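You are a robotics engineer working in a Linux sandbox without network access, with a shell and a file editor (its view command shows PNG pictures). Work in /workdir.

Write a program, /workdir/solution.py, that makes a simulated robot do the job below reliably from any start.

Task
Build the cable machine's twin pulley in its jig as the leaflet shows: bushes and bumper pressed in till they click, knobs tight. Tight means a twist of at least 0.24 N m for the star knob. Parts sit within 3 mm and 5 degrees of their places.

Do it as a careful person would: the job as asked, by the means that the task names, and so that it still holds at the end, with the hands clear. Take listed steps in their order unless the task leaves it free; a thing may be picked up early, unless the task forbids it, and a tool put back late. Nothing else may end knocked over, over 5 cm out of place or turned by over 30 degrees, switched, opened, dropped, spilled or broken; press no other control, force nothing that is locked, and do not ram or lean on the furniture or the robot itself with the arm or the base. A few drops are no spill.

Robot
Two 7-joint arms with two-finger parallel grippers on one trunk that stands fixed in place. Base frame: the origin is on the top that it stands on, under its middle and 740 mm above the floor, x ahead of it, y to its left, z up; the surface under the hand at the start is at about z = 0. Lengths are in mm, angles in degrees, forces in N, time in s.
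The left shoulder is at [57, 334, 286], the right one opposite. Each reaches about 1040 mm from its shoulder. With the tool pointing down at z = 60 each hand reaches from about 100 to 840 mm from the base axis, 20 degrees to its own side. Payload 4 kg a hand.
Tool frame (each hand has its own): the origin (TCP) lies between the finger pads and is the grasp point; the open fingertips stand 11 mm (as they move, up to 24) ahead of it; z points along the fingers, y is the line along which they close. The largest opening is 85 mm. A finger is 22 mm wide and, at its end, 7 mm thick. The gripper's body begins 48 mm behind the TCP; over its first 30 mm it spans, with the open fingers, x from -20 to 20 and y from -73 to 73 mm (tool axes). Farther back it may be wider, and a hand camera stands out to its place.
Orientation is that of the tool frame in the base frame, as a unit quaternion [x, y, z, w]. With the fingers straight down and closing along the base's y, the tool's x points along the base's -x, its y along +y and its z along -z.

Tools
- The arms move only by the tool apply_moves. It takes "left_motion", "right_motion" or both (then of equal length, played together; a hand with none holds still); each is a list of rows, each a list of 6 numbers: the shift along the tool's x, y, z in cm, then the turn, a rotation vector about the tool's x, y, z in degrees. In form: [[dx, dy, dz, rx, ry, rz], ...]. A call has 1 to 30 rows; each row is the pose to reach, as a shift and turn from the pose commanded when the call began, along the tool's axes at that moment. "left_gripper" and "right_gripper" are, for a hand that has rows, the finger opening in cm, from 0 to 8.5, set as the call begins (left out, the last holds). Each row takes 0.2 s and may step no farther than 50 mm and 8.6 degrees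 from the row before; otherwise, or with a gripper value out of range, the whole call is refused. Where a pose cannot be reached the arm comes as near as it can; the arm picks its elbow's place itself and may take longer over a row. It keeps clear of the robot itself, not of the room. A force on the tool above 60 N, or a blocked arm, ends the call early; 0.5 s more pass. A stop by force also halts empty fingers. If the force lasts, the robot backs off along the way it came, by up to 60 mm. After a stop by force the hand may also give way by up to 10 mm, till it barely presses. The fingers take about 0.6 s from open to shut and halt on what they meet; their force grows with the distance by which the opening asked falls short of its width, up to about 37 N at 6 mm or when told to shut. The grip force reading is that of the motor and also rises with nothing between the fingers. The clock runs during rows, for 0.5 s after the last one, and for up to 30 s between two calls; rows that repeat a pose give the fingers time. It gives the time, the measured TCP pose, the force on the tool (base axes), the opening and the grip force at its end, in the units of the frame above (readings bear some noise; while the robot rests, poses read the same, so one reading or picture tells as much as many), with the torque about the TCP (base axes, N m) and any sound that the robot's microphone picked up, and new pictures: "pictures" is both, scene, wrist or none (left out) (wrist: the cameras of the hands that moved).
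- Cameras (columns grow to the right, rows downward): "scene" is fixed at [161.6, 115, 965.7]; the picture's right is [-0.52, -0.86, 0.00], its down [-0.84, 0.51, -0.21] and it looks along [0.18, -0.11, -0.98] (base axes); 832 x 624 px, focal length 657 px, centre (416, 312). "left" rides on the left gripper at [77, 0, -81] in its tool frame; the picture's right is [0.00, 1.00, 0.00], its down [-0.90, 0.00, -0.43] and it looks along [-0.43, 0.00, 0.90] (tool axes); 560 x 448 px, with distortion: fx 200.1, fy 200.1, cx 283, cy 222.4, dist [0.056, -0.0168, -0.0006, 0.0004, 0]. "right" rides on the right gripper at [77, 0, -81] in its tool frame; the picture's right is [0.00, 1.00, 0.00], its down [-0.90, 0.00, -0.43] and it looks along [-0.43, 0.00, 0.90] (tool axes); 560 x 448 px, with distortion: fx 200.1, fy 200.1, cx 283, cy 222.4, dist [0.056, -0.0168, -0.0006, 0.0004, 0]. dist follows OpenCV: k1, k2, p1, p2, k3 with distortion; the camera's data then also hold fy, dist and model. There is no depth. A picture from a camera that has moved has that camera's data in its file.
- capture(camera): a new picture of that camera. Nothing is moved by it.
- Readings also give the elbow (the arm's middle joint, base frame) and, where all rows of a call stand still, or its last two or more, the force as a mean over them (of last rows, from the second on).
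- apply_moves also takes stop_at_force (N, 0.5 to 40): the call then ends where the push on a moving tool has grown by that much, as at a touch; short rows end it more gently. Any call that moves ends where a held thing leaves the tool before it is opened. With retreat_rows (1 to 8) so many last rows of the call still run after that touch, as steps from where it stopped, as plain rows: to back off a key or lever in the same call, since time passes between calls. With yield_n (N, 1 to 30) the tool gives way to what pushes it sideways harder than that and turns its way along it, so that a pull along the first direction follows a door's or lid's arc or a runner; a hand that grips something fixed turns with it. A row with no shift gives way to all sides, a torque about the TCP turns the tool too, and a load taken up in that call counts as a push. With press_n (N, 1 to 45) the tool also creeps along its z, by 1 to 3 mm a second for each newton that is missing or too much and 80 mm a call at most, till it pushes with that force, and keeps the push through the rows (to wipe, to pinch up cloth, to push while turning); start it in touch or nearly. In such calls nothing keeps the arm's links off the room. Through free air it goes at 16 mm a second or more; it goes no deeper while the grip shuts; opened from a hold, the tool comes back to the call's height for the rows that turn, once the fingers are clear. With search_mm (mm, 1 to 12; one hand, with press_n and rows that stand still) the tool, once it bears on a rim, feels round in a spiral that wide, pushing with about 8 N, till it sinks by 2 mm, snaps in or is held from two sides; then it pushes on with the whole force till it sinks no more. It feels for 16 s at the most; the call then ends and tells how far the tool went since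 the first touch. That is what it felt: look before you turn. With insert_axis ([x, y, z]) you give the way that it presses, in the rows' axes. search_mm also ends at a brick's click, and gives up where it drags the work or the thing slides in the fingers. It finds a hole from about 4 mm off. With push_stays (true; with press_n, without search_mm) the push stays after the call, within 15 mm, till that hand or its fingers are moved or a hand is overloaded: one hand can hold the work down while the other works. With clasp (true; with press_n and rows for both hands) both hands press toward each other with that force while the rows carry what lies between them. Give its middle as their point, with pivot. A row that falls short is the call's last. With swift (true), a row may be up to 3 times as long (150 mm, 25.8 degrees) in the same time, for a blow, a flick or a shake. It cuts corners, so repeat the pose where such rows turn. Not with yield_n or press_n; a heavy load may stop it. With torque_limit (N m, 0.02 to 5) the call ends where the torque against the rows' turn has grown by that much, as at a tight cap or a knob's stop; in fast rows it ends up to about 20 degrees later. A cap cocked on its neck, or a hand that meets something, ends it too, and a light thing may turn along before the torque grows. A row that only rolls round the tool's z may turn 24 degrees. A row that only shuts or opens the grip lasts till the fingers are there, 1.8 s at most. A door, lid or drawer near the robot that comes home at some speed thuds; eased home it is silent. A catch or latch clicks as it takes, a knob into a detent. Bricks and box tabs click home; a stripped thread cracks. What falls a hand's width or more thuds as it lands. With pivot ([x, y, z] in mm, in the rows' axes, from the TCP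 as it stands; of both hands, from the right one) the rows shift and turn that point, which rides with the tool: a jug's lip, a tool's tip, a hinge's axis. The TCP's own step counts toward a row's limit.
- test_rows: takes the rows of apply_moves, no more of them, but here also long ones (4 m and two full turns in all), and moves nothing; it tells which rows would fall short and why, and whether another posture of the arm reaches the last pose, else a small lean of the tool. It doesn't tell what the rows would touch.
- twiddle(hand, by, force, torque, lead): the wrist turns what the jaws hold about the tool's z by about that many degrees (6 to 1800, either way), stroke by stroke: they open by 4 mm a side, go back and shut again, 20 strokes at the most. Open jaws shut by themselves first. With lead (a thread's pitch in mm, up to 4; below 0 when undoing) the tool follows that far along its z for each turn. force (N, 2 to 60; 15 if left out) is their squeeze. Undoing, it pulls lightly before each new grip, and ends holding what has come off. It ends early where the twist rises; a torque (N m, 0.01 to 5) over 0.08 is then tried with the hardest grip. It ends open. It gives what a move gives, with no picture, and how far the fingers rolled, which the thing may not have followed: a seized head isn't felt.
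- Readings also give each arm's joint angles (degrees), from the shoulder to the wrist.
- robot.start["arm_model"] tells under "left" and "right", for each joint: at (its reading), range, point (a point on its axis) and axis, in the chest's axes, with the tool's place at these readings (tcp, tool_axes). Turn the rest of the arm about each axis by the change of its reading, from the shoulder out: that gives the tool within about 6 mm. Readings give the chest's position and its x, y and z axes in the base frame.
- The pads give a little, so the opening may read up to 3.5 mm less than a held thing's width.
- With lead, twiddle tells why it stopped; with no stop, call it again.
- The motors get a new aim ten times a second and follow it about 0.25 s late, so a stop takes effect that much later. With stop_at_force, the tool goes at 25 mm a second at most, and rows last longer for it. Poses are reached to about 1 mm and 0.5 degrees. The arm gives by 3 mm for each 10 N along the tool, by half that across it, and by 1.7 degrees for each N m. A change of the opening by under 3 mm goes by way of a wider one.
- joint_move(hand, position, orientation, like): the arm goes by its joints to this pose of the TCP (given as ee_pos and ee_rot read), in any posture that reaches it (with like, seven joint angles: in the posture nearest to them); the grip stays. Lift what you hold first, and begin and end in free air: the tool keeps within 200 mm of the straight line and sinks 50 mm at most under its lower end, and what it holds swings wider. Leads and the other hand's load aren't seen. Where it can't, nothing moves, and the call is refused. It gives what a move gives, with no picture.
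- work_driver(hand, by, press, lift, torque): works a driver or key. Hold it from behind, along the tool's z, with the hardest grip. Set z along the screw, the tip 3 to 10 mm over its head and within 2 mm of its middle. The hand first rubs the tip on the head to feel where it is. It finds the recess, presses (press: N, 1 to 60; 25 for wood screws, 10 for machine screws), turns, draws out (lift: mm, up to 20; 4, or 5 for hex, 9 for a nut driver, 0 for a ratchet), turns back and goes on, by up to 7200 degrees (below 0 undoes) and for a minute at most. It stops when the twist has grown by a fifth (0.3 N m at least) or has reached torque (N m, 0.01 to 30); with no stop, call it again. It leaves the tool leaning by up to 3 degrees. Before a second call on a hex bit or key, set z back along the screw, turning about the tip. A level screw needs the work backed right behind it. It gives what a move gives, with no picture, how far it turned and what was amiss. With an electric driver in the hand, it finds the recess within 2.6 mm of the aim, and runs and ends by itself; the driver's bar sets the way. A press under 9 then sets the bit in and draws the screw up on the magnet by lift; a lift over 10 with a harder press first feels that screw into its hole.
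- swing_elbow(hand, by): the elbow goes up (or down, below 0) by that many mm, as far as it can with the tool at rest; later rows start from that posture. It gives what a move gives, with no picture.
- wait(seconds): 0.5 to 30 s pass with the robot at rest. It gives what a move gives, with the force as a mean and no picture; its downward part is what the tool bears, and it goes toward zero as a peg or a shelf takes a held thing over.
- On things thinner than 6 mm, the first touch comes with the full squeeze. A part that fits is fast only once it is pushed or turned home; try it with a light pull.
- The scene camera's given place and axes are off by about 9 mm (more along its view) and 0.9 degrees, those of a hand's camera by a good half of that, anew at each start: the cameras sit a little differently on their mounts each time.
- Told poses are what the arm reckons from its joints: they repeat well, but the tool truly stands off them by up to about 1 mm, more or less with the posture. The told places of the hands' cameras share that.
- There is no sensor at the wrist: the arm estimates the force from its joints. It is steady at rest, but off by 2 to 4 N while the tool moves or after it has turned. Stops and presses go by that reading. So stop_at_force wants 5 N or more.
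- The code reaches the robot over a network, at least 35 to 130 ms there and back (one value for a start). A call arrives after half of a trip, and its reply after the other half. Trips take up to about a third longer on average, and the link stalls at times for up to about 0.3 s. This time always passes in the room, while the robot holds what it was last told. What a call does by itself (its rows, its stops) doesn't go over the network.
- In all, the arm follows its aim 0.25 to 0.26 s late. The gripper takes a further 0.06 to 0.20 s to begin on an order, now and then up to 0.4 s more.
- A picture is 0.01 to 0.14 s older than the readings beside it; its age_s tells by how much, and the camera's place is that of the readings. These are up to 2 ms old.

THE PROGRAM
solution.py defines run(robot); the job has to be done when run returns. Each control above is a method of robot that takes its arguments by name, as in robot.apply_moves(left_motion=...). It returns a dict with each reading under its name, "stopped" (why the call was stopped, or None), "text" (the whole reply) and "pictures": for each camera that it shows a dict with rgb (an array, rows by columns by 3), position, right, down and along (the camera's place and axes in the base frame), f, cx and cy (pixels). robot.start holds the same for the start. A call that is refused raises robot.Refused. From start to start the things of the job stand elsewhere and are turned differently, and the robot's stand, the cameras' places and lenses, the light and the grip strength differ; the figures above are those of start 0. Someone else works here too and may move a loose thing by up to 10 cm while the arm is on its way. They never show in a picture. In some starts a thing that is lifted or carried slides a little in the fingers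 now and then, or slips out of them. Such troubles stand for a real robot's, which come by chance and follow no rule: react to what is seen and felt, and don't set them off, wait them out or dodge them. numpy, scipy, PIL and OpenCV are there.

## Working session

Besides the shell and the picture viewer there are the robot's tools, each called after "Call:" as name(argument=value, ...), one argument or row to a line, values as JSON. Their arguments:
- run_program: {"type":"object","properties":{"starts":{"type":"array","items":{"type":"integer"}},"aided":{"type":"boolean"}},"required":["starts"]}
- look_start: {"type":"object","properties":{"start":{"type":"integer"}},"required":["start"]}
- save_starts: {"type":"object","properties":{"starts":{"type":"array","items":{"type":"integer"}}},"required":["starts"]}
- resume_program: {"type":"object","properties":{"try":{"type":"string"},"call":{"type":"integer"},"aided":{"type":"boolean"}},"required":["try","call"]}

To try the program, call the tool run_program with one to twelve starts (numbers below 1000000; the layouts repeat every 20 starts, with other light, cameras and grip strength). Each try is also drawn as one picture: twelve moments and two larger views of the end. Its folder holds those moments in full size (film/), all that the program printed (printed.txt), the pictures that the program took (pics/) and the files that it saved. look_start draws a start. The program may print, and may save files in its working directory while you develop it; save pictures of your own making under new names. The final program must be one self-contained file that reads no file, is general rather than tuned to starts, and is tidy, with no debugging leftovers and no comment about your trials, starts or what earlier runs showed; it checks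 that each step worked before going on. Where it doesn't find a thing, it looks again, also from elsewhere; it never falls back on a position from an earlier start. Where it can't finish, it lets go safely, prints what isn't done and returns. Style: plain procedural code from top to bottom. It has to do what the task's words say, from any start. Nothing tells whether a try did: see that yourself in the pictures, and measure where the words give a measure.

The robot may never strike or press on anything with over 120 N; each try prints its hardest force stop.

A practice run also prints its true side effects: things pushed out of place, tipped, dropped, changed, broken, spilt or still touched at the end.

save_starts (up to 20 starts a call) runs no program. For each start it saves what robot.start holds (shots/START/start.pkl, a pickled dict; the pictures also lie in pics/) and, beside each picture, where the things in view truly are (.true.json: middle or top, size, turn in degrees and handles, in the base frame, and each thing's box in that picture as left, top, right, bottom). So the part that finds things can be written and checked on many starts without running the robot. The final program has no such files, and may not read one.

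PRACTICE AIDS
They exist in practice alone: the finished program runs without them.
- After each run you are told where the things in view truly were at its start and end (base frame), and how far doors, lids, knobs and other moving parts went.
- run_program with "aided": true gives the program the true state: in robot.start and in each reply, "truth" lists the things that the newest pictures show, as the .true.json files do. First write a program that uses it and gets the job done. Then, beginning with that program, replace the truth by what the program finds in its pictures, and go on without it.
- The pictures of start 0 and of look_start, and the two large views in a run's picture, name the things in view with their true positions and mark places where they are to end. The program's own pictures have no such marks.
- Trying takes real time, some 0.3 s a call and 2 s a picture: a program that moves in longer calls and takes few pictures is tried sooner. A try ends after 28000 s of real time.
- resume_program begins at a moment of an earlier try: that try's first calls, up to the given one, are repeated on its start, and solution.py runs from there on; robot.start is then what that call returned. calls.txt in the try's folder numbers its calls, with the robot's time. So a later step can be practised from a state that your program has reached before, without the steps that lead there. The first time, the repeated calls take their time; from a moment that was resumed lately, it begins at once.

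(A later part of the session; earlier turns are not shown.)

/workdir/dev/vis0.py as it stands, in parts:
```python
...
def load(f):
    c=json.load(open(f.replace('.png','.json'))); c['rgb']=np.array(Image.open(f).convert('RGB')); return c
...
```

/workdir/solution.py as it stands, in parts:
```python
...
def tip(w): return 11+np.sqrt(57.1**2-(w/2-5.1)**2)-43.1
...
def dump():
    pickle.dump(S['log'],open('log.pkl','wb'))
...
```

Call:
resume_program(
  try="005_start0",
  call=212,
  aided=true,
)

```text
start 0: the program ran to its end; ended at 713 s after 163 calls; force stops 0; side effects: none; picture: runs/006_start0/film.png
truly, at the start (base frame, mm): short spacer middle [439.0, -18.0, 5.0], turned 80.0 degrees; pulley wheel middle [275.0, 264.0, 10.0], turned 68.0 degrees; cable guard middle [419.0, 192.0, 20.0], turned 159.0 degrees; short spacer middle [284.0, 61.0, 5.0], turned -29.0 degrees; pulley wheel middle [290.0, -236.0, 10.0], turned 27.0 degrees; cable guard middle [202.0, -302.0, 20.0], turned -155.0 degrees; long spacer middle [513.0, -135.0, 20.0], turned 155.0 degrees; cover plate middle [491.0, 7.0, 15.0], turned -90.0 degrees; brass bush middle [250.0, -68.0, 14.0], turned -29.0 degrees; star knob middle [303.0, 158.0, 9.0], turned 142.0 degrees; brass bush middle [479.0, -245.0, 14.0], turned -62.0 degrees; star knob middle [167.0, 256.0, 9.0], turned -53.0 degrees; rubber bumper middle [233.0, 94.0, 9.0], turned 171.0 degrees; locker eight key middle [464.0, 390.0, 6.0], turned -92.0 degrees; pulley frame middle [376.0, 10.0, 38.0], turned -90.0 degrees; locker ten key middle [374.0, 390.0, 6.0], turned -85.0 degrees
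truly, at the end (base frame, mm): pulley wheel middle [378.0, 59.0, 30.0], turned 5.0 degrees; cable guard middle [377.0, 101.0, 30.0], turned 99.0 degrees; pulley wheel middle [376.0, -36.0, 30.0], turned -40.0 degrees; cable guard middle [202.0, -302.0, 20.0], turned -155.0 degrees; long spacer middle [513.0, -135.0, 20.0], turned 155.0 degrees; cover plate middle [491.0, 7.0, 15.0], turned -90.0 degrees; brass bush middle [376.0, -36.0, 35.0], turned -91.0 degrees; star knob middle [376.0, 56.0, 63.0], turned -49.0 degrees; brass bush middle [506.0, 144.0, 11.0], turned -164.0 degrees; star knob middle [167.0, 256.0, 9.0], turned -53.0 degrees; rubber bumper middle [233.0, 94.0, 9.0], turned 171.0 degrees; pulley frame middle [376.0, 10.0, 38.0], turned -90.0 degrees; pulley leaflet middle [673.0, 30.0, 133.0], turned -88.0 degrees; valve spring middle [326.0, -420.0, 11.0], turned -90.0 degrees; new valve middle [246.0, -420.0, 24.0], turned -90.0 degrees; scrap tray middle [266.0, -635.0, 13.0], turned -90.0 degrees
rees']
shut l 474.9 [464.5, 10.9, 126.8] F [0.7, -0.4, -0.3] T [-0.04, 0.09, -0.02] o 0.0 29.6 []
LOST
cover
open l 479.1 [376.6, 10.0, 139.6] F [0.6, 0.2, 1.1] T [-0.02, -0.04, -0.03] o 64.1 0.2 []
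  truth [('cover plate', [491.0, 7.0, 15.0], 0, -90.0)]
  at [303.0, 158.0, 9.0] 0
shut l 485.8 [302.9, 157.8, 30.3] F [2.4, -0.7, 1.0] T [0.14, 0.48, -0.08] o 32.5 36.5 []
hover l 490.9 [376.7, 55.7, 103.8] F [0.5, -0.4, 0.5] T [-0.01, 0.02, -0.11] o 31.9 36.5 []
down l 493.1 [375.4, 55.5, 93.2] F [-0.1, 0.4, 0.4] T [-0.14, -0.09, 0.09] o 31.6 36.8 ["stopped in row 8 (left hand): the force on the tool changed by as much as was asked; the commanded pose now lies on the row's line, as far along as th"]
press5 l 494.8 [375.4, 55.5, 93.2] F [-2.3, -0.5, 4.4] T [-0.15, -0.25, 0.17] o 31.6 36.8 []
twiddle l 555.0 [375.4, 56.2, 90.2] F [-0.3, 0.8, 0.0] T [-0.05, 0.09, 0.16] o 47.3 0.1 ['fingers rolled: 710.0', 'strokes: 5']
['chest axes: [[1.0, 0.0, 0.0], [0.0, 1.0, 0.0], [0.0, 0.0, 1.0]]', 'fingers rolled: 710.0', 'strokes: 5'] [-0.2, 54.9, -70.4, 108.0, 58.9, 63.8, 166.8] [0.649, 0.76, -0.002, 0.0]
  truth [('star knob', [376.0, 56.0, 70.0], 0, 135.0), ('star knob', [167.0, 256.0, 9.0], 0, -53.0)]
twiddle l 615.3 [375.1, 56.2, 87.9] F [1.5, 0.4, -0.3] T [0.08, 0.31, 0.11] o 47.3 0.1 ['fingers rolled: 720.0', 'strokes: 5']
['chest axes: [[1.0, 0.0, 0.0], [0.0, 1.0, 0.0], [0.0, 0.0, 1.0]]', 'fingers rolled: 720.0', 'strokes: 5'] [1.4, 51.9, -65.8, 108.3, 56.0, 60.0, 169.2] [0.65, 0.76, -0.001, 0.001]
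  truth [('star knob', [376.0, 56.0, 67.0], 0, 135.0), ('star knob', [167.0, 256.0, 9.0], 0, -53.0)]
twiddle l 675.1 [375.5, 57.1, 85.3] F [0.9, 0.0, 0.0] T [-0.01, 0.24, -0.06] o 47.3 0.1 ['fingers rolled: 720.0', 'strokes: 5']
['chest axes: [[1.0, 0.0, 0.0], [0.0, 1.0, 0.0], [0.0, 0.0, 1.0]]', 'fingers rolled: 720.0', 'strokes: 5'] [1.4, 52.5, -65.7, 108.0, 55.9, 60.2, 169.5] [0.649, 0.76, -0.002, -0.004]
  truth [('star knob', [376.0, 56.0, 64.0], 0, 135.0), ('star knob', [167.0, 256.0, 9.0], 0, -53.0)]
twiddle l 711.3 [375.4, 56.6, 84.4] F [7.7, -0.3, -4.7] T [-0.2, 1.93, 0.74] o 47.3 0.1 ['fingers rolled: 180.0', 'strokes: 4', 'stopped: the twist at the wrist rose to the torque asked for']
['fingers rolled: 180.0', 'strokes: 4', 'stopped: the twist at the wrist rose to the torque asked for'] [24.6, 34.8, -22.6, 108.9, 18.8, 40.3, 28.5] [0.728, -0.686, -0.003, 0.006]
  truth [('star knob', [376.0, 56.0, 63.0], 0, -49.0), ('star knob', [167.0, 256.0, 9.0], 0, -53.0)]
```

```bash
cd /workdir; d=$(ls -d runs/* | tail -1); echo $d; cat $d/printed.txt | sed 's/ T \[[^]]*\]//; s/the force on the tool changed.*/force/' | head -42| cut -c1-300 | awk '{k=$1$NF; if(c[k]++<9) print}' | head -34
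```

```text
runs/006_start0
go r 353.4 [318.1, -530.2, 289.3] F [-1.3, 0.5, 1.7] o 26.7 0.0 ['right hand out of reach, approached as far as the arm can: row 7 (row 7: joint 1, 7 at its end (1 is at the shoulder); short by 37.0 mm and 3.0 degree']
[-174.4, -7.1, -127.5, 104.9, -5.9, 70.2, 175.1] [115.0, -308.9, 703.0]
left [103, -172] -90 every row is in reach
left [103, -172] -180 left hand would fall short: row 2, 3 (row 2: joint 6, 7 at its end (1 is at the shoulder); short by 0.0 mm and 43.0 degrees; another posture of the arm reaches the last pose)
left [103, -172] -270 left hand would fall short: row 1, 2, 3 (row 1: joint 6, 7 at its end (1 is at the shoulder); short by 204.0 mm and 56.0 degrees; another posture of the arm reaches the last pose)
left [144, -280] -90 left hand would fall short: row 1, 2, 3 (row 1: the arm would meet the other arm; short by 35.0 mm and 0.0 degrees; no clear posture reaches the last pose from here; it does with the tool turned by [-15.0, 0.0, 0.0] degrees about the base axes)
left [144, -280] -180 left hand would fall short: row 1, 2, 3 (row 1: joint 6, 7 at its end (1 is at the shoulder); short by 128.0 mm and 16.0 degrees; no clear posture reaches the last pose from here; it does with the tool turned by [-15.0, 0.0, 0.0] degrees about the base axes)
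left [144, -280] -270 left hand would fall short: row 1, 2, 3 (row 1: joint 6, 7 at its end (1 is at the shoulder); short by 266.0 mm and 65.0 degrees; no clear posture reaches the last pose from here; it does with the tool turned by [-11.0, 11.0, 0.0] degrees about the base axes)
left [208, -324] -90 every row is in reach
left [208, -324] -180 left hand would fall short: row 1, 2, 3 (row 1: joint 6, 7 at its end (1 is at the shoulder); short by 199.0 mm and 24.0 degrees; another posture of the arm reaches the last pose)
left [208, -324] -270 left hand would fall short: row 1, 2, 3 (row 1: joint 6, 7 at its end (1 is at the shoulder); short by 287.0 mm and 69.0 degrees; another posture of the arm reaches the last pose)
left [99, -23] -90 every row is in reach
left [99, -23] -180 left hand would fall short: row 2, 3 (row 2: joint 6, 7 at its end (1 is at the shoulder); short by 1.0 mm and 18.0 degrees; another posture of the arm reaches the last pose)
left [99, -23] -270 left hand would fall short: row 1, 2, 3 (row 1: joint 6, 7 at its end (1 is at the shoulder); short by 133.0 mm and 44.0 degrees; another posture of the arm reaches the last pose)
left [61, -100] -90 every row is in reach
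left [61, -100] -180 left hand would fall short: row 2, 3 (row 2: joint 6, 7 at its end (1 is at the shoulder); short by 1.0 mm and 25.0 degrees; another posture of the arm reaches the last pose)
left [61, -100] -270 left hand would fall short: row 1, 2, 3 (row 1: joint 6, 7 at its end (1 is at the shoulder); short by 160.0 mm and 44.0 degrees; another posture of the arm reaches the last pose)
left [11, -110] -90 left hand would fall short: row 3 (row 3: the arm would meet the robot's body; short by 20.0 mm and 0.0 degrees; no clear posture reaches the last pose from here; it does with the tool turned by [0.0, 15.0, 0.0] degrees about the base axes)
left [11, -110] -180 left hand would fall short: row 2, 3 (row 2: joint 6, 7 at its end (1 is at the shoulder); short by 1.0 mm and 21.0 degrees; another posture of the arm reaches the last pose)
dict_keys(['stopped', 'text', 'left hand would fall short', 'truth', 'pictures'])
go l 359.3 [333.1, -64.1, 145.1] F [-0.2, 1.1, 1.4] o 29.3 0.1 ['left hand out of reach, approached as far as the arm can: row 3 (row 3: joint 6, 7 at its end (1 is at the shoulder); short by 4.0 mm and 1.0 degrees)']
  at [202.0, -302.0, 20.0] 0
go l 360.2 [331.7, -64.5, 145.2] F [0.3, 1.2, 1.0] o 29.3 0.1 ['left hand out of reach, approached as far as the arm can: row 1 (row 1: joint 6, 7 at its end (1 is at the shoulder); short by 29.0 mm and 7.0 degrees']
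go l 361.1 [329.7, -65.9, 144.0] F [0.5, 1.1, 0.8] o 29.3 0.1 ['left hand out of reach, approached as far as the arm can: row 1 (row 1: joint 6, 7 at its end (1 is at the shoulder); short by 30.0 mm and 7.0 degrees']
shut l 362.9 [329.6, -66.0, 144.1] F [0.4, 1.3, 0.7] o 0.0 27.9 []
go l 365.1 [328.8, -67.0, 140.1] F [0.6, 0.5, 1.2] o 28.7 0.1 ['left hand out of reach, approached as far as the arm can: row 1 (row 1: joint 6, 7 at its end (1 is at the shoulder); short by 28.0 mm and 7.0 degrees']
  at [202.0, -302.0, 20.0] 0
go l 366.1 [326.5, -68.0, 140.1] F [0.8, 0.6, 0.8] o 28.7 0.1 ['left hand out of reach, approached as far as the arm can: row 1 (row 1: joint 6, 7 at its end (1 is at the shoulder); short by 29.0 mm and 7.0 degrees']
go l 366.9 [325.5, -68.5, 139.6] F [0.4, 0.1, 1.1] o 28.7 0.1 ['left hand out of reach, approached as far as the arm can: row 1 (row 1: joint 6, 7 at its end (1 is at the shoulder); short by 30.0 mm and 7.0 degrees']
shut l 368.7 [325.5, -68.6, 139.8] F [0.5, 0.3, 0.9] o 0.0 29.6 []
go l 370.9 [324.1, -68.9, 139.6] F [0.6, 0.7, 1.3] o 28.7 0.1 ['left hand out of reach, approached as far as the arm can: row 1 (row 1: joint 6, 7 at its end (1 is at the shoulder); short by 28.0 mm and 7.0 degrees']
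  at [202.0, -302.0, 20.0] 0
go l 371.9 [322.3, -70.2, 139.6] F [0.5, 0.6, 1.0] o 28.7 0.2 ['left hand out of reach, approached as far as the arm can: row 1 (row 1: joint 6, 7 at its end (1 is at the shoulder); short by 28.0 mm and 7.0 degrees']
go l 372.7 [320.9, -70.7, 139.5] F [0.3, 0.3, 1.0] o 28.7 0.1 ['left hand out of reach, approached as far as the arm can: row 1 (row 1: joint 6, 7 at its end (1 is at the shoulder); short by 29.0 mm and 7.0 degrees']
```

View /workdir/runs/006_start0/film.png

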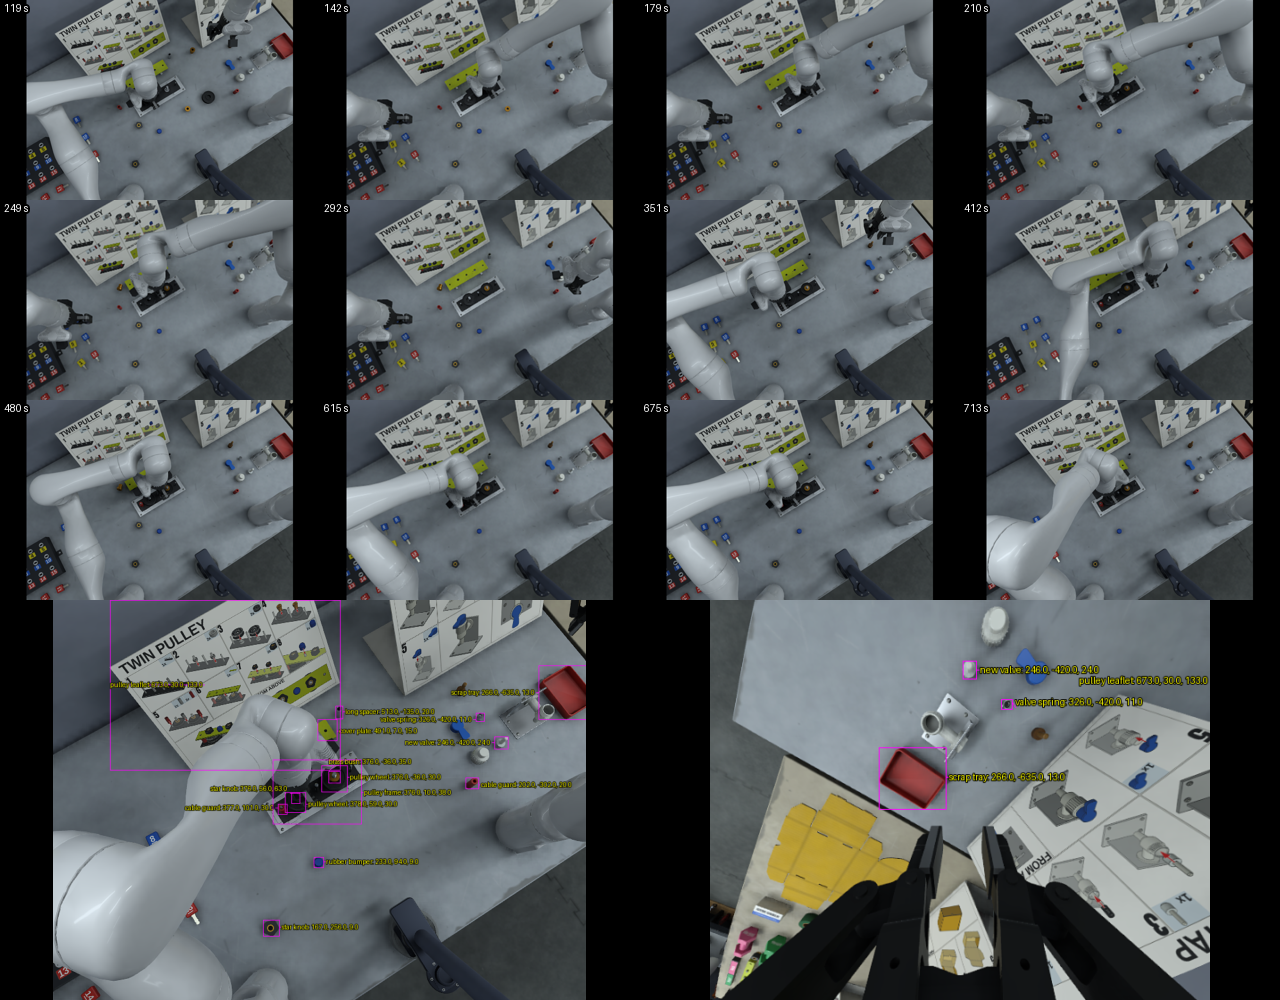

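```bash
cd /workdir; mkdir -p src
cat > src/a_head.py <<'E'
"""Builds the twin pulley in its jig: spacers, wheels, bushes, tubes, cover, knobs, bumper."""
import cv2
import numpy as np
from scipy import ndimage
from scipy.optimize import least_squares
from scipy.spatial.transform import Rotation

SIDE = {"left": 1, "right": -1}
OTHER = {"left": "right", "right": "left"}
SHOULDER = {"left": np.array([57.0, 334.0, 286.0]), "right": np.array([57.0, -334.0, 286.0])}
CAMERA_MOUNT = np.array([77.0, 0.0, -81.0])
UP = np.array([0.0, 0.0, 1.0])

state = {}

E
cat > src/b_move.py <<'E'

# ---------------------------------------------------------------- moving the arms
# A pose is [x, y, z, yaw, pitch]: the tool points down, is turned by yaw about the
# vertical and leans by pitch about the line along which the fingers close.

def about_z(degrees):
    return Rotation.from_euler("z", degrees, degrees=True).as_matrix()


def tool_axes(yaw, pitch=0.0):
    return about_z(yaw) @ np.diag([-1.0, 1.0, -1.0]) @ Rotation.from_euler("y", pitch, degrees=True).as_matrix()


def wrap(degrees, period=360.0):
    return (degrees + period / 2) % period - period / 2


def tip_reach(opening):
    """How far the fingertips stand ahead of the TCP at this opening."""
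    return np.sqrt(57.1 ** 2 - (opening / 2 - 5.1) ** 2) - 32.3


def call(control, **arguments):
    reply = getattr(state["robot"], control)(**arguments)
    state["reply"] = reply
    return reply


def reading(hand, name):
    return state["reply"][f"{hand}_{name}"]


def tool(hand):
    """The measured place and axes of the tool."""
    place = np.array(reading(hand, "ee_pos"), float) + state["offset"][hand]
    return place, Rotation.from_quat(reading(hand, "ee_rot")).as_matrix()


def azimuth(hand, point):
    return np.degrees(np.arctan2(point[1] - SHOULDER[hand][1], point[0] - SHOULDER[hand][0]))


def pose(hand):
    """The measured pose, with the yaw counted the way the wrist is wound."""
    place, axes = tool(hand)
    yaw = np.degrees(np.arctan2(-axes[0, 1], axes[1, 1]))
    pitch = np.degrees(np.arctan2(axes[2, 0], -axes[2, 2]))
    wound = azimuth(hand, place) + SIDE[hand] * (158 - reading(hand, "joint angles")[6])
    return np.r_[place, wound + wrap(yaw - wound), pitch]


def raised(start, z):
    return np.r_[start[:2], z, start[3:]]


def in_steps(start, path, step, turn=8.0):
    """Cuts a path of poses into steps of at most so many mm and degrees."""
    steps = []
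    for goal in path:
        change = np.asarray(goal, float) - start
        rolls_only = np.linalg.norm(change[:3]) < 1e-6 and abs(change[4]) < 1e-6 and abs(start[4]) < 1e-6
        count = max(np.linalg.norm(change[:3]) / step, np.hypot(*change[3:]) / (2.5 * turn if rolls_only else turn), 1)
        count = int(np.ceil(count))
        steps += [start + change * (i + 1) / count for i in range(count)]
        start = start + change
    return steps


def as_rows(hand, poses):
    """Poses in the base frame as rows from where the tool stands."""
    place, axes = tool(hand)
    rows, before = [], np.zeros(3)
    for goal in poses:
        turn = Rotation.from_matrix(axes.T @ tool_axes(goal[3], goal[4])).as_rotvec(degrees=True)
        other_way = turn * (1 - 360 / max(np.linalg.norm(turn), 1e-9))
        before = min((turn, other_way), key=lambda way: np.linalg.norm(way - before))
        rows.append([float(value) for value in np.r_[axes.T @ (goal[:3] - place) / 10, before]])
    return rows


def move(hand, *path, opening=None, step=45.0, turn=8.0, settle=0, **options):
    """Moves along a path of poses; the reply tells whether the call was stopped on the way."""
    steps = in_steps(pose(hand), path, step, turn)
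    steps += steps[-1:] * settle
    if opening is not None:
        options[f"{hand}_gripper"] = float(np.clip(opening, 0, 85)) / 10
    while steps:
        part, steps = steps[:30], steps[30:]
        reply = call("apply_moves", **{f"{hand}_motion": as_rows(hand, part)}, **options)
        if reply["stopped"] or "out of reach" in reply["text"]:
            break
    return reply


def move_both(goals):
    """Moves both hands at once, each straight to its pose."""
    starts = {hand: pose(hand) for hand in goals}
    count = max(len(in_steps(starts[hand], [goals[hand]], 45.0)) for hand in goals)
    for first in range(0, count, 30):
        shares = np.arange(first + 1, min(first + 30, count) + 1) / count
        call("apply_moves", **{f"{hand}_motion": as_rows(hand, [starts[hand] + (goals[hand] - starts[hand]) * share
                                                               for share in shares]) for hand in goals})


def reachable(hand, *path):
    steps = in_steps(pose(hand), path, 150.0, 45.0)
    return "fall short" not in state["robot"].test_rows(**{f"{hand}_motion": as_rows(hand, steps[:30])})["text"]


def parking_pose(hand):
    return np.array([250.0, SIDE[hand] * 600.0, 370.0, SIDE[hand] * 135.0, 0.0])

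E
cat > dev/rec.py <<'E'

# ---- development wrapper
import pickle as _pk, time as _tm, traceback as _tb
_LOG = []
class _Rec:
    def __init__(s, r): s.r = r; s.start = r.start; s.Refused = r.Refused
    def __getattr__(s, n):
        f = getattr(s.r, n)
        def g(**k):
            r = f(**k)
            _LOG.append((n, k, {a: b for a, b in r.items() if a != 'pictures'}, {c: {a: b for a, b in p.items() if a != 'rgb'} for c, p in r.get('pictures', {}).items()}))
            return r
        return g
_run = run
def run(robot):
    np.set_printoptions(suppress=True, linewidth=200, precision=2)
    _LOG.append(('start', {}, {a: b for a, b in robot.start.items() if a != 'pictures'}, {}))
    try: _run(_Rec(robot))
    except Exception: print(_tb.format_exc())
    finally: _pk.dump(_LOG, open('log.pkl', 'wb'))
E
cat > dev/collect.py <<'E'
def run(robot):
    state.update(robot=robot, reply=robot.start, offset={h: np.zeros(3) for h in SIDE})
    T = {}
    def seen(r):
        for t in r.get('truth', []): T[(t['name'], tuple(t['centre']))] = t
    seen(robot.start)
    cov = [t for t in T.values() if t['name'] == 'cover plate'][0]['centre']
    jx, jy = cov[0] - 110, cov[1]
    for x, y, z, p in ((jx, 200, 215, 12), (220, 200, 215, 12), (220, 390, 215, 8), (jx, 390, 215, 8)):
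        move_both({h: np.array([x, jy + SIDE[h] * y, z, SIDE[h] * 90, p]) for h in SIDE})
        for h in SIDE: seen(call('capture', camera=h))
        print([(pose(h), reading(h, 'joint angles')) for h in SIDE], 'out of reach' in state['reply']['text'])
    K = ['short spacer', 'long spacer', 'pulley wheel', 'brass bush', 'cable guard', 'star knob', 'rubber bumper']
    done = set()
    for h in SIDE:
        s = SIDE[h]
        move(OTHER[h], parking_pose(OTHER[h])); print('park', reading(OTHER[h], 'joint angles'), reading(OTHER[h], 'elbow'))
        for q in ([jx + 30, jy, 140, s * 10, 0], [jx, jy + s * 20, 130, s * 90, 0], [jx - 50, jy, 140, s * 180, 0]):
            seen(move(h, q, pictures='wrist', settle=1)); print(h, pose(h), reading(h, 'joint angles'))
        for k, t in sorted(T.items()):
            if t['name'] not in K or k in done: continue
            x, y, _ = t['centre']; d = np.hypot(x - 57, y - s * 334)
            if not 250 < d < 715 or (h == 'left' and y < 0 and np.hypot(x - 57, y + 334) > 250) or (h == 'left' and y < 0 and d > 715): continue
            if 'spacer' not in t['name'] and len([1 for q in done if q[0] == t['name']]): continue
            for rel in ((40, 70) if x > jx + 60 else (130, 100, 70, 160, 40, 200)):
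                yaw = azimuth(h, [x, y]) + s * rel
                hub = [jx, jy, 140, yaw if abs(yaw) > 10 else s * 10, 0]
                path = ([hub] if x > jx + 60 or pose(h)[0] > jx + 60 else []) + [[x, y, 140, yaw, 0]]
                if reachable(h, *path, [x, y, 28, yaw, 0]):
                    move(h, *path, [x, y, 105, yaw, 0], pictures='wrist', settle=1, opening=50); done.add(k)
                    print(h, k, rel, reading(h, 'joint angles')); move(h, raised(pose(h), 140))
                    break
            else: print('UNREACHABLE', h, k)
        move(h, raised(pose(h), 140), [jx, jy + s * 100, 200, s * 90, 0])
E
cat src/a_head.py src/b_move.py dev/collect.py dev/rec.py > solution.py
```

```text
(no output)
```

Call:
run_program(
  starts=[2,6,9,12,15,18],
  aided=true,
)

```text
start 2: the program ran to its end; ended at 3 s after 3 calls; force stops 0; side effects: none; picture: runs/007_start2/film.png
truly, at the start (base frame, mm): short spacer middle [311.0, 173.0, 5.0], turned 92.0 degrees; pulley wheel middle [182.0, 269.0, 10.0], turned -37.0 degrees; cable guard middle [336.0, -66.0, 20.0], turned -46.0 degrees; short spacer middle [332.0, 23.0, 5.0], turned -14.0 degrees; pulley wheel middle [226.0, -237.0, 10.0], turned 44.0 degrees; cable guard middle [180.0, -160.0, 20.0], turned 67.0 degrees; long spacer middle [368.0, -245.0, 20.0], turned 55.0 degrees; cover plate middle [386.0, -40.0, 15.0], turned -90.0 degrees; brass bush middle [258.0, 156.0, 14.0], turned -150.0 degrees; star knob middle [159.0, 144.0, 9.0], turned -52.0 degrees; brass bush middle [144.0, -280.0, 14.0], turned 162.0 degrees; star knob middle [136.0, -80.0, 9.0], turned -124.0 degrees; rubber bumper middle [398.0, -187.0, 9.0], turned -34.0 degrees; pulley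 leaflet middle [561.0, -62.0, 133.0], turned -92.0 degrees; locker eight key middle [364.0, 340.0, 6.0], turned -92.0 degrees; locker ten key middle [274.0, 340.0, 6.0], turned -85.0 degrees
truly, at the end (base frame, mm): short spacer middle [311.0, 173.0, 5.0], turned 92.0 degrees; pulley wheel middle [182.0, 269.0, 10.0], turned -37.0 degrees; cable guard middle [336.0, -66.0, 20.0], turned -46.0 degrees; short spacer middle [332.0, 23.0, 5.0], turned -14.0 degrees; pulley wheel middle [226.0, -237.0, 10.0], turned 44.0 degrees; cable guard middle [180.0, -160.0, 20.0], turned 67.0 degrees; long spacer middle [368.0, -245.0, 20.0], turned 55.0 degrees; cover plate middle [386.0, -40.0, 15.0], turned -90.0 degrees; brass bush middle [258.0, 156.0, 14.0], turned -150.0 degrees; star knob middle [159.0, 144.0, 9.0], turned -52.0 degrees; brass bush middle [144.0, -280.0, 14.0], turned 162.0 degrees; star knob middle [136.0, -80.0, 9.0], turned -124.0 degrees; rubber bumper middle [398.0, -187.0, 9.0], turned -34.0 degrees; tap lever middle [223.0, -410.0, 9.0], turned -90.0 degrees; locker ten key middle [274.0, 340.0, 6.0], turned -85.0 degrees; pulley frame middle [276.0, -40.0, 38.0], turned -90.0 degrees
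Traceback (most recent call last):
  File "solution.py", line 179, in run
    try: _run(_Rec(robot))
         ~~~~^^^^^^^^^^^^^
  File "solution.py", line 139, in run
    print([(pose(h), reading(h, 'joint angles')) for h in SIDE], 'out of reach' in state['reply']['text'])
            ~~~~^^^
  File "solution.py", line 60, in pose
    place, axes = tool(hand)
                  ~~~~^^^^^^
  File "solution.py", line 50, in tool
    place = np.array(reading(hand, "ee_pos"), float) + state["offset"][hand]
                     ~~~~~~~^^^^^^^^^^^^^^^^
  File "solution.py", line 45, in reading
    return state["reply"][f"{hand}_{name}"]
           ~~~~~~~~~~~~~~^^^^^^^^^^^^^^^^^^
KeyError: 'left_ee_pos'

start 6: the program ran to its end; ended at 3 s after 3 calls; force stops 0; side effects: none; picture: runs/007_start6/film.png
truly, at the start (base frame, mm): short spacer middle [128.0, 129.0, 5.0], turned 47.0 degrees; pulley wheel middle [455.0, 86.0, 10.0], turned -122.0 degrees; cable guard middle [325.0, -118.0, 20.0], turned 132.0 degrees; short spacer middle [239.0, 13.0, 5.0], turned -151.0 degrees; pulley wheel middle [242.0, -382.0, 10.0], turned -137.0 degrees; cable guard middle [385.0, -340.0, 20.0], turned -92.0 degrees; long spacer middle [520.0, 55.0, 20.0], turned -59.0 degrees; cover plate middle [486.0, -140.0, 15.0], turned -90.0 degrees; brass bush middle [358.0, 59.0, 14.0], turned 51.0 degrees; star knob middle [302.0, 124.0, 9.0], turned -129.0 degrees; brass bush middle [320.0, -337.0, 14.0], turned -175.0 degrees; star knob middle [497.0, -315.0, 9.0], turned -51.0 degrees; rubber bumper middle [273.0, -113.0, 9.0], turned 37.0 degrees; locker eight key middle [464.0, 240.0, 6.0], turned -92.0 degrees; pulley frame middle [376.0, -140.0,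 38.0], turned -90.0 degrees; locker six key middle [464.0, 304.0, 6.0], turned -100.0 degrees
truly, at the end (base frame, mm): short spacer middle [128.0, 129.0, 5.0], turned 47.0 degrees; pulley wheel middle [455.0, 86.0, 10.0], turned -122.0 degrees; cable guard middle [325.0, -118.0, 20.0], turned 132.0 degrees; short spacer middle [239.0, 13.0, 5.0], turned -151.0 degrees; pulley wheel middle [242.0, -382.0, 10.0], turned -137.0 degrees; cable guard middle [385.0, -340.0, 20.0], turned -92.0 degrees; long spacer middle [520.0, 55.0, 20.0], turned -59.0 degrees; cover plate middle [486.0, -140.0, 15.0], turned -90.0 degrees; brass bush middle [358.0, 59.0, 14.0], turned 51.0 degrees; star knob middle [302.0, 124.0, 9.0], turned -129.0 degrees; brass bush middle [320.0, -337.0, 14.0], turned -175.0 degrees; star knob middle [497.0, -315.0, 9.0], turned -51.0 degrees; rubber bumper middle [273.0, -113.0, 9.0], turned 37.0 degrees; tap lever middle [323.0, -510.0, 9.0], turned -90.0 degrees; locker ten key middle [374.0, 240.0, 6.0], turned -85.0 degrees; pulley frame middle [376.0, -140.0, 38.0], turned -90.0 degrees
Traceback (most recent call last):
  File "solution.py", line 179, in run
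    try: _run(_Rec(robot))
         ~~~~^^^^^^^^^^^^^
  File "solution.py", line 139, in run
    print([(pose(h), reading(h, 'joint angles')) for h in SIDE], 'out of reach' in state['reply']['text'])
            ~~~~^^^
  File "solution.py", line 60, in pose
    place, axes = tool(hand)
                  ~~~~^^^^^^
  File "solution.py", line 50, in tool
    place = np.array(reading(hand, "ee_pos"), float) + state["offset"][hand]
                     ~~~~~~~^^^^^^^^^^^^^^^^
  File "solution.py", line 45, in reading
    return state["reply"][f"{hand}_{name}"]
           ~~~~~~~~~~~~~~^^^^^^^^^^^^^^^^^^
KeyError: 'left_ee_pos'

start 9: the program ran to its end; ended at 3 s after 3 calls; force stops 0; side effects: none; picture: runs/007_start9/film.png
truly, at the start (base frame, mm): short spacer middle [398.0, 14.0, 5.0], turned 117.0 degrees; pulley wheel middle [323.0, 119.0, 10.0], turned 130.0 degrees; cable guard middle [191.0, -57.0, 20.0], turned -15.0 degrees; short spacer middle [103.0, -38.0, 5.0], turned -111.0 degrees; pulley wheel middle [383.0, -283.0, 10.0], turned -61.0 degrees; cable guard middle [198.0, -362.0, 20.0], turned 61.0 degrees; long spacer middle [335.0, 50.0, 20.0], turned 100.0 degrees; cover plate middle [386.0, -90.0, 15.0], turned -90.0 degrees; brass bush middle [61.0, 75.0, 14.0], turned -170.0 degrees; star knob middle [408.0, 84.0, 9.0], turned -117.0 degrees; brass bush middle [224.0, -252.0, 14.0], turned 171.0 degrees; star knob middle [109.0, -153.0, 9.0], turned -130.0 degrees; rubber bumper middle [250.0, -340.0, 9.0], turned 123.0 degrees; pulley leaflet middle [555.0, -66.0, 133.0], turned -91.0 degrees; tap leaflet middle [465.0, -610.0, 133.0], turned -90.0 degrees; locker eight key middle [364.0, 290.0, 6.0], turned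 -92.0 degrees
truly, at the end (base frame, mm): short spacer middle [398.0, 14.0, 5.0], turned 117.0 degrees; pulley wheel middle [323.0, 119.0, 10.0], turned 130.0 degrees; cable guard middle [191.0, -57.0, 20.0], turned -15.0 degrees; short spacer middle [103.0, -38.0, 5.0], turned -111.0 degrees; pulley wheel middle [383.0, -283.0, 10.0], turned -61.0 degrees; cable guard middle [198.0, -362.0, 20.0], turned 61.0 degrees; long spacer middle [335.0, 50.0, 20.0], turned 100.0 degrees; cover plate middle [386.0, -90.0, 15.0], turned -90.0 degrees; brass bush middle [61.0, 75.0, 14.0], turned -170.0 degrees; star knob middle [408.0, 84.0, 9.0], turned -117.0 degrees; brass bush middle [224.0, -252.0, 14.0], turned 171.0 degrees; star knob middle [109.0, -153.0, 9.0], turned -130.0 degrees; rubber bumper middle [250.0, -340.0, 9.0], turned 123.0 degrees; tap lever middle [223.0, -460.0, 9.0], turned -90.0 degrees; locker ten key middle [274.0, 290.0, 6.0], turned -85.0 degrees; pulley frame middle [276.0, -90.0, 38.0], turned -90.0 degrees
Traceback (most recent call last):
  File "solution.py", line 179, in run
    try: _run(_Rec(robot))
         ~~~~^^^^^^^^^^^^^
  File "solution.py", line 139, in run
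    print([(pose(h), reading(h, 'joint angles')) for h in SIDE], 'out of reach' in state['reply']['text'])
            ~~~~^^^
  File "solution.py", line 60, in pose
    place, axes = tool(hand)
                  ~~~~^^^^^^
  File "solution.py", line 50, in tool
    place = np.array(reading(hand, "ee_pos"), float) + state["offset"][hand]
                     ~~~~~~~^^^^^^^^^^^^^^^^
  File "solution.py", line 45, in reading
    return state["reply"][f"{hand}_{name}"]
           ~~~~~~~~~~~~~~^^^^^^^^^^^^^^^^^^
KeyError: 'left_ee_pos'

start 12: the program ran to its end; ended at 3 s after 3 calls; force stops 0; side effects: none; picture: runs/007_start12/film.png
truly, at the start (base frame, mm): short spacer middle [460.0, 143.0, 5.0], turned 93.0 degrees; pulley wheel middle [322.0, 143.0, 10.0], turned -59.0 degrees; cable guard middle [237.0, 221.0, 20.0], turned -61.0 degrees; short spacer middle [229.0, -199.0, 5.0], turned 14.0 degrees; pulley wheel middle [127.0, -3.0, 10.0], turned -145.0 degrees; cable guard middle [75.0, -237.0, 20.0], turned -157.0 degrees; long spacer middle [379.0, -18.0, 20.0], turned 52.0 degrees; cover plate middle [436.0, -90.0, 15.0], turned -90.0 degrees; brass bush middle [95.0, 74.0, 14.0], turned 106.0 degrees; star knob middle [221.0, -20.0, 9.0], turned 25.0 degrees; brass bush middle [157.0, -160.0, 14.0], turned -156.0 degrees; star knob middle [476.0, -338.0, 9.0], turned 145.0 degrees; rubber bumper middle [239.0, 173.0, 9.0], turned -51.0 degrees; locker eight key middle [414.0, 290.0, 6.0], turned -92.0 degrees; locker ten key middle [324.0, 290.0, 6.0], turned -85.0 degrees; pulley leaflet middle [627.0, -59.0, 133.0], turned -89.0 degrees
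truly, at the end (base frame, mm): short spacer middle [460.0, 143.0, 5.0], turned 93.0 degrees; pulley wheel middle [322.0, 143.0, 10.0], turned -59.0 degrees; cable guard middle [237.0, 221.0, 20.0], turned -61.0 degrees; short spacer middle [229.0, -199.0, 5.0], turned 14.0 degrees; pulley wheel middle [127.0, -3.0, 10.0], turned -145.0 degrees; cable guard middle [75.0, -237.0, 20.0], turned -157.0 degrees; long spacer middle [379.0, -18.0, 20.0], turned 52.0 degrees; cover plate middle [436.0, -90.0, 15.0], turned -90.0 degrees; brass bush middle [95.0, 74.0, 14.0], turned 106.0 degrees; star knob middle [221.0, -20.0, 9.0], turned 25.0 degrees; brass bush middle [157.0, -160.0, 14.0], turned -156.0 degrees; star knob middle [476.0, -338.0, 9.0], turned 145.0 degrees; rubber bumper middle [239.0, 173.0, 9.0], turned -51.0 degrees; tap lever middle [273.0, -460.0, 9.0], turned -90.0 degrees; locker ten key middle [324.0, 290.0, 6.0], turned -85.0 degrees; pulley frame middle [326.0, -90.0, 38.0], turned -90.0 degrees
Traceback (most recent call last):
  File "solution.py", line 179, in run
    try: _run(_Rec(robot))
         ~~~~^^^^^^^^^^^^^
  File "solution.py", line 139, in run
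    print([(pose(h), reading(h, 'joint angles')) for h in SIDE], 'out of reach' in state['reply']['text'])
            ~~~~^^^
  File "solution.py", line 60, in pose
    place, axes = tool(hand)
                  ~~~~^^^^^^
  File "solution.py", line 50, in tool
    place = np.array(reading(hand, "ee_pos"), float) + state["offset"][hand]
                     ~~~~~~~^^^^^^^^^^^^^^^^
  File "solution.py", line 45, in reading
    return state["reply"][f"{hand}_{name}"]
           ~~~~~~~~~~~~~~^^^^^^^^^^^^^^^^^^
KeyError: 'left_ee_pos'

start 15: the program ran to its end; ended at 3 s after 3 calls; force stops 0; side effects: none; picture: runs/007_start15/film.png
truly, at the start (base frame, mm): short spacer middle [332.0, 167.0, 5.0], turned -5.0 degrees; pulley wheel middle [200.0, 241.0, 10.0], turned 149.0 degrees; cable guard middle [396.0, 250.0, 20.0], turned 17.0 degrees; short spacer middle [177.0, -5.0, 5.0], turned 51.0 degrees; pulley wheel middle [201.0, -262.0, 10.0], turned -52.0 degrees; cable guard middle [132.0, -254.0, 20.0], turned -52.0 degrees; long spacer middle [62.0, 73.0, 20.0], turned -129.0 degrees; cover plate middle [386.0, -40.0, 15.0], turned -90.0 degrees; brass bush middle [273.0, 161.0, 14.0], turned -176.0 degrees; star knob middle [150.0, 140.0, 9.0], turned -144.0 degrees; brass bush middle [128.0, 20.0, 14.0], turned -120.0 degrees; star knob middle [312.0, -273.0, 9.0], turned -76.0 degrees; rubber bumper middle [317.0, -402.0, 9.0], turned -48.0 degrees; pulley leaflet middle [531.0, -96.0, 133.0], turned -89.0 degrees; tap leaflet middle [465.0, -560.0, 133.0], turned -90.0 degrees; locker eight key middle [364.0, 340.0, 6.0], turned -92.0 degrees
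truly, at the end (base frame, mm): short spacer middle [332.0, 167.0, 5.0], turned -5.0 degrees; pulley wheel middle [200.0, 241.0, 10.0], turned 149.0 degrees; cable guard middle [396.0, 250.0, 20.0], turned 17.0 degrees; short spacer middle [177.0, -5.0, 5.0], turned 51.0 degrees; pulley wheel middle [201.0, -262.0, 10.0], turned -52.0 degrees; cable guard middle [132.0, -254.0, 20.0], turned -52.0 degrees; long spacer middle [62.0, 73.0, 20.0], turned -129.0 degrees; cover plate middle [386.0, -40.0, 15.0], turned -90.0 degrees; brass bush middle [273.0, 161.0, 14.0], turned -176.0 degrees; star knob middle [150.0, 140.0, 9.0], turned -144.0 degrees; brass bush middle [128.0, 20.0, 14.0], turned -120.0 degrees; star knob middle [312.0, -273.0, 9.0], turned -76.0 degrees; rubber bumper middle [317.0, -402.0, 9.0], turned -48.0 degrees; tap lever middle [223.0, -410.0, 9.0], turned -90.0 degrees; locker ten key middle [274.0, 340.0, 6.0], turned -85.0 degrees; pulley frame middle [276.0, -40.0, 38.0], turned -90.0 degrees
Traceback (most recent call last):
  File "solution.py", line 179, in run
    try: _run(_Rec(robot))
         ~~~~^^^^^^^^^^^^^
  File "solution.py", line 139, in run
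    print([(pose(h), reading(h, 'joint angles')) for h in SIDE], 'out of reach' in state['reply']['text'])
            ~~~~^^^
  File "solution.py", line 60, in pose
    place, axes = tool(hand)
                  ~~~~^^^^^^
  File "solution.py", line 50, in tool
    place = np.array(reading(hand, "ee_pos"), float) + state["offset"][hand]
                     ~~~~~~~^^^^^^^^^^^^^^^^
  File "solution.py", line 45, in reading
    return state["reply"][f"{hand}_{name}"]
           ~~~~~~~~~~~~~~^^^^^^^^^^^^^^^^^^
KeyError: 'left_ee_pos'

start 18: the program ran to its end; ended at 8 s after 4 calls; force stops 0; side effects: tap leaflet was pushed out of place; tap worn was pushed out of place; tap lever was pushed out of place; tap leaflet is still touched; picture: runs/007_start18/film.png
truly, at the start (base frame, mm): short spacer middle [271.0, 206.0, 5.0], turned 109.0 degrees; pulley wheel middle [242.0, 282.0, 10.0], turned 45.0 degrees; cable guard middle [184.0, 106.0, 20.0], turned 51.0 degrees; short spacer middle [128.0, -63.0, 5.0], turned 109.0 degrees; pulley wheel middle [183.0, -165.0, 10.0], turned 165.0 degrees; cable guard middle [355.0, -155.0, 20.0], turned -162.0 degrees; long spacer middle [182.0, -37.0, 20.0], turned 124.0 degrees; cover plate middle [386.0, 10.0, 15.0], turned -90.0 degrees; brass bush middle [341.0, 162.0, 14.0], turned -143.0 degrees; star knob middle [11.0, -87.0, 9.0], turned -144.0 degrees; brass bush middle [170.0, -313.0, 14.0], turned -88.0 degrees; star knob middle [149.0, 15.0, 9.0], turned -159.0 degrees; rubber bumper middle [312.0, -225.0, 9.0], turned 103.0 degrees; tap leaflet middle [465.0, -510.0, 133.0], turned -90.0 degrees; pulley leaflet middle [553.0, 64.0, 133.0], turned -89.0 degrees; pulley frame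 middle [276.0, 10.0, 38.0], turned -90.0 degrees
truly, at the end (base frame, mm): short spacer middle [271.0, 206.0, 5.0], turned 109.0 degrees; pulley wheel middle [242.0, 282.0, 10.0], turned 45.0 degrees; cable guard middle [184.0, 106.0, 20.0], turned 51.0 degrees; short spacer middle [128.0, -63.0, 5.0], turned 109.0 degrees; pulley wheel middle [183.0, -165.0, 10.0], turned 165.0 degrees; cable guard middle [355.0, -155.0, 20.0], turned -162.0 degrees; long spacer middle [182.0, -37.0, 20.0], turned 124.0 degrees; cover plate middle [386.0, 10.0, 15.0], turned -90.0 degrees; brass bush middle [341.0, 162.0, 14.0], turned -143.0 degrees; star knob middle [11.0, -87.0, 9.0], turned -144.0 degrees; brass bush middle [170.0, -313.0, 14.0], turned -88.0 degrees; star knob middle [149.0, 15.0, 9.0], turned -159.0 degrees; rubber bumper middle [312.0, -225.0, 9.0], turned 103.0 degrees; locker ten key middle [274.0, 390.0, 6.0], turned -85.0 degrees; pulley frame middle [276.0, 10.0, 38.0], turned -90.0 degrees; tap lever middle [190.0, -369.0, 9.0], turned -129.0 degrees
Traceback (most recent call last):
  File "solution.py", line 179, in run
    try: _run(_Rec(robot))
         ~~~~^^^^^^^^^^^^^
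  File "solution.py", line 139, in run
    print([(pose(h), reading(h, 'joint angles')) for h in SIDE], 'out of reach' in state['reply']['text'])
            ~~~~^^^
  File "solution.py", line 60, in pose
    place, axes = tool(hand)
                  ~~~~^^^^^^
  File "solution.py", line 50, in tool
    place = np.array(reading(hand, "ee_pos"), float) + state["offset"][hand]
                     ~~~~~~~^^^^^^^^^^^^^^^^
  File "solution.py", line 45, in reading
    return state["reply"][f"{hand}_{name}"]
           ~~~~~~~~~~~~~~^^^^^^^^^^^^^^^^^^
KeyError: 'left_ee_pos'
```

```bash
cd /workdir; ls runs; grep -h UNREACH runs/*/printed.txt
```

```text
002_start0
003_start0
004_start0
005_start0
006_start0
007_start12
007_start15
007_start18
007_start2
007_start6
007_start9
```

```bash
cd /workdir; python3 -c "
import pickle,numpy as np
L=pickle.load(open('runs/007_start18/log.pkl','rb'))
for n,k,r,p in L:
    print(n,{a:(len(b),np.round(b[0],1).tolist(),np.round(b[-1],1).tolist()) if 'motion' in a else b for a,b in k.items()})
    if 'right_ee_pos' in r: print('  ',[(r[h+'_ee_pos'],r[h+'_ee_rot'],r[h+'_joint angles']) for h in ('left','right')],r['stopped'],[l for l in r['text'].split('\n') if 'reach' in l])
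for i in range(20):
    s=pickle.load(open(f'shots/{i}/start.pkl','rb')); print(i,s['left_joint angles'],s['right_ee_pos'],s['right_joint angles'])
" | cut -c1-520
```

```text
start {}
   [([441.5, 128.0, 313.0], [0.001, 1.0, 0.0, 0.001], [0.8, 21.5, -39.3, 83.9, 13.7, 79.3, 139.5]), ([539.4, -362.7, 249.1], [-0.001, 1.0, -0.001, 0.0], [29.7, 33.4, 56.5, 85.0, -28.1, 76.6, -151.0])] None []
apply_moves {'left_motion': (30, [0.5, 0.2, 0.3, 0.0, 0.4, -2.7], [14.6, 7.2, 8.6, 7.3, 8.9, -79.3]), 'right_motion': (30, [0.8, 0.5, 0.1, -0.1, 0.3, -7.9], [23.2, 15.3, 3.0, 22.0, -12.4, -236.5])}
   [([295.1, 200.5, 226.2], [-0.636, 0.766, -0.059, -0.07], [-10.2, 0.1, -26.4, 124.0, -12.7, 55.4, 91.5]), ([311.4, -209.8, 229.5], [0.868, 0.487, 0.096, -0.021], [40.3, -6.6, 17.4, 129.4, -2.2, 46.3, 37.2])] None []
apply_moves {'left_motion': (4, [-0.2, 0.5, 0.2, 0.4, 0.4, -2.6], [-0.8, 2.1, 1.0, 2.0, 1.5, -10.4]), 'right_motion': (4, [-0.4, -1.3, 1.0, 4.7, 0.4, -7.1], [-0.4, -4.1, 1.2, 9.4, 2.1, -30.5])}
   [([276.7, 210.1, 215.7], [0.703, -0.703, 0.076, 0.072], [-12.1, -3.8, -24.3, 130.0, -17.1, 51.9, 88.2]), ([275.2, -186.8, 217.4], [0.696, 0.709, 0.09, -0.072], [41.7, -5.3, 21.1, 131.4, -13.2, 48.4, 78.8])] None []
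capture {'camera': 'left'}
capture {'camera': 'right'}
0 [-33.3, 26.2, -64.9, 82.9, 23.5, 85.7, 149.1] [432.2, -157.7, 325.3] [-6.3, 18.8, -43.1, 85.9, 12.9, 80.4, 142.5]
1 [-32.6, 29.7, -61.1, 95.7, 27.3, 71.1, 145.5] [426.9, -170.2, 292.8] [-10.0, 19.2, -45.5, 92.2, 14.1, 74.6, 142.4]
2 [-5.5, 18.1, -40.3, 89.0, 11.9, 77.3, 144.0] [408.2, -210.9, 339.6] [-24.6, 14.3, -55.0, 90.4, 11.8, 81.5, 148.6]
3 [7.0, 20.3, -30.4, 83.5, 10.4, 78.9, 142.1] [477.3, -260.8, 294.8] [-35.6, 36.8, -78.7, 87.5, 36.1, 85.3, 136.1]
4 [-25.1, 35.1, -69.2, 81.4, 32.7, 85.4, 137.0] [439.7, -136.0, 276.5] [0.5, 22.0, -37.6, 90.0, 13.9, 72.7, 139.7]
5 [-26.6, 24.9, -54.6, 86.1, 20.5, 79.6, 150.7] [504.8, -201.3, 264.9] [-17.2, 33.2, -55.7, 84.0, 27.6, 77.3, 139.8]
6 [-16.6, 32.5, -52.3, 86.4, 26.2, 74.1, 141.3] [437.6, -140.9, 264.6] [-0.1, 22.0, -37.4, 92.1, 14.0, 70.6, 140.0]
7 [12.3, 35.1, -28.2, 66.1, 15.9, 82.5, 141.8] [471.7, -403.0, 286.0] [31.5, 22.8, 60.0, 92.6, -20.1, 76.3, -148.6]
8 [-23.5, 30.7, -55.3, 91.2, 26.2, 72.0, 143.8] [434.8, -150.0, 259.7] [-1.3, 21.4, -37.3, 93.9, 13.7, 69.3, 141.0]
9 [21.2, 10.1, -18.9, 88.9, 3.3, 81.6, 139.7] [509.2, -313.9, 281.3] [-38.1, 37.5, -71.6, 84.4, 35.6, 83.4, 146.1]
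10 [18.8, 22.4, -19.9, 77.2, 7.5, 81.7, 141.6] [458.0, -292.4, 341.0] [-42.7, 29.6, -78.0, 84.8, 28.8, 88.6, 145.7]
11 [-6.6, 15.9, -38.1, 91.2, 10.1, 76.4, 147.2] [507.9, -193.9, 249.7] [-13.7, 33.0, -50.6, 84.9, 25.9, 74.4, 140.7]
12 [-5.6, 16.4, -34.9, 98.3, 10.3, 68.4, 147.9] [494.4, -226.6, 297.9] [-25.2, 33.1, -65.7, 82.9, 30.1, 83.0, 139.5]
13 [-31.8, 26.6, -65.2, 80.2, 24.1, 88.0, 148.2] [436.3, -145.7, 259.8] [-0.1, 21.6, -36.5, 93.4, 13.6, 69.5, 140.8]
14 [1.7, 21.9, -38.8, 83.3, 13.7, 79.6, 139.0] [461.9, -286.1, 354.2] [-39.7, 27.2, -73.2, 82.0, 25.9, 89.5, 148.3]
15 [-4.6, 17.4, -40.5, 81.6, 11.2, 85.0, 144.3] [470.6, -272.6, 344.6] [-36.8, 30.1, -74.6, 81.7, 28.9, 89.6, 144.3]
16 [-5.0, 17.2, -39.3, 86.6, 11.0, 80.1, 144.9] [491.8, -231.6, 284.6] [-25.5, 32.4, -63.5, 85.4, 29.1, 80.2, 140.7]
17 [-0.1, 17.4, -34.5, 85.2, 9.9, 80.4, 145.2] [541.5, -253.6, 245.4] [-21.5, 37.2, -54.1, 81.3, 30.2, 76.7, 146.2]
18 [0.8, 21.5, -39.3, 83.9, 13.7, 79.3, 139.5] [539.4, -362.7, 249.1] [29.7, 33.4, 56.5, 85.0, -28.1, 76.6, -151.0]
19 [6.0, 31.5, 42.3, 82.6, -21.4, 74.1, -142.1] [535.0, -95.4, 252.7] [9.9, 35.8, -30.2, 71.4, 17.5, 77.3, 140.9]
```

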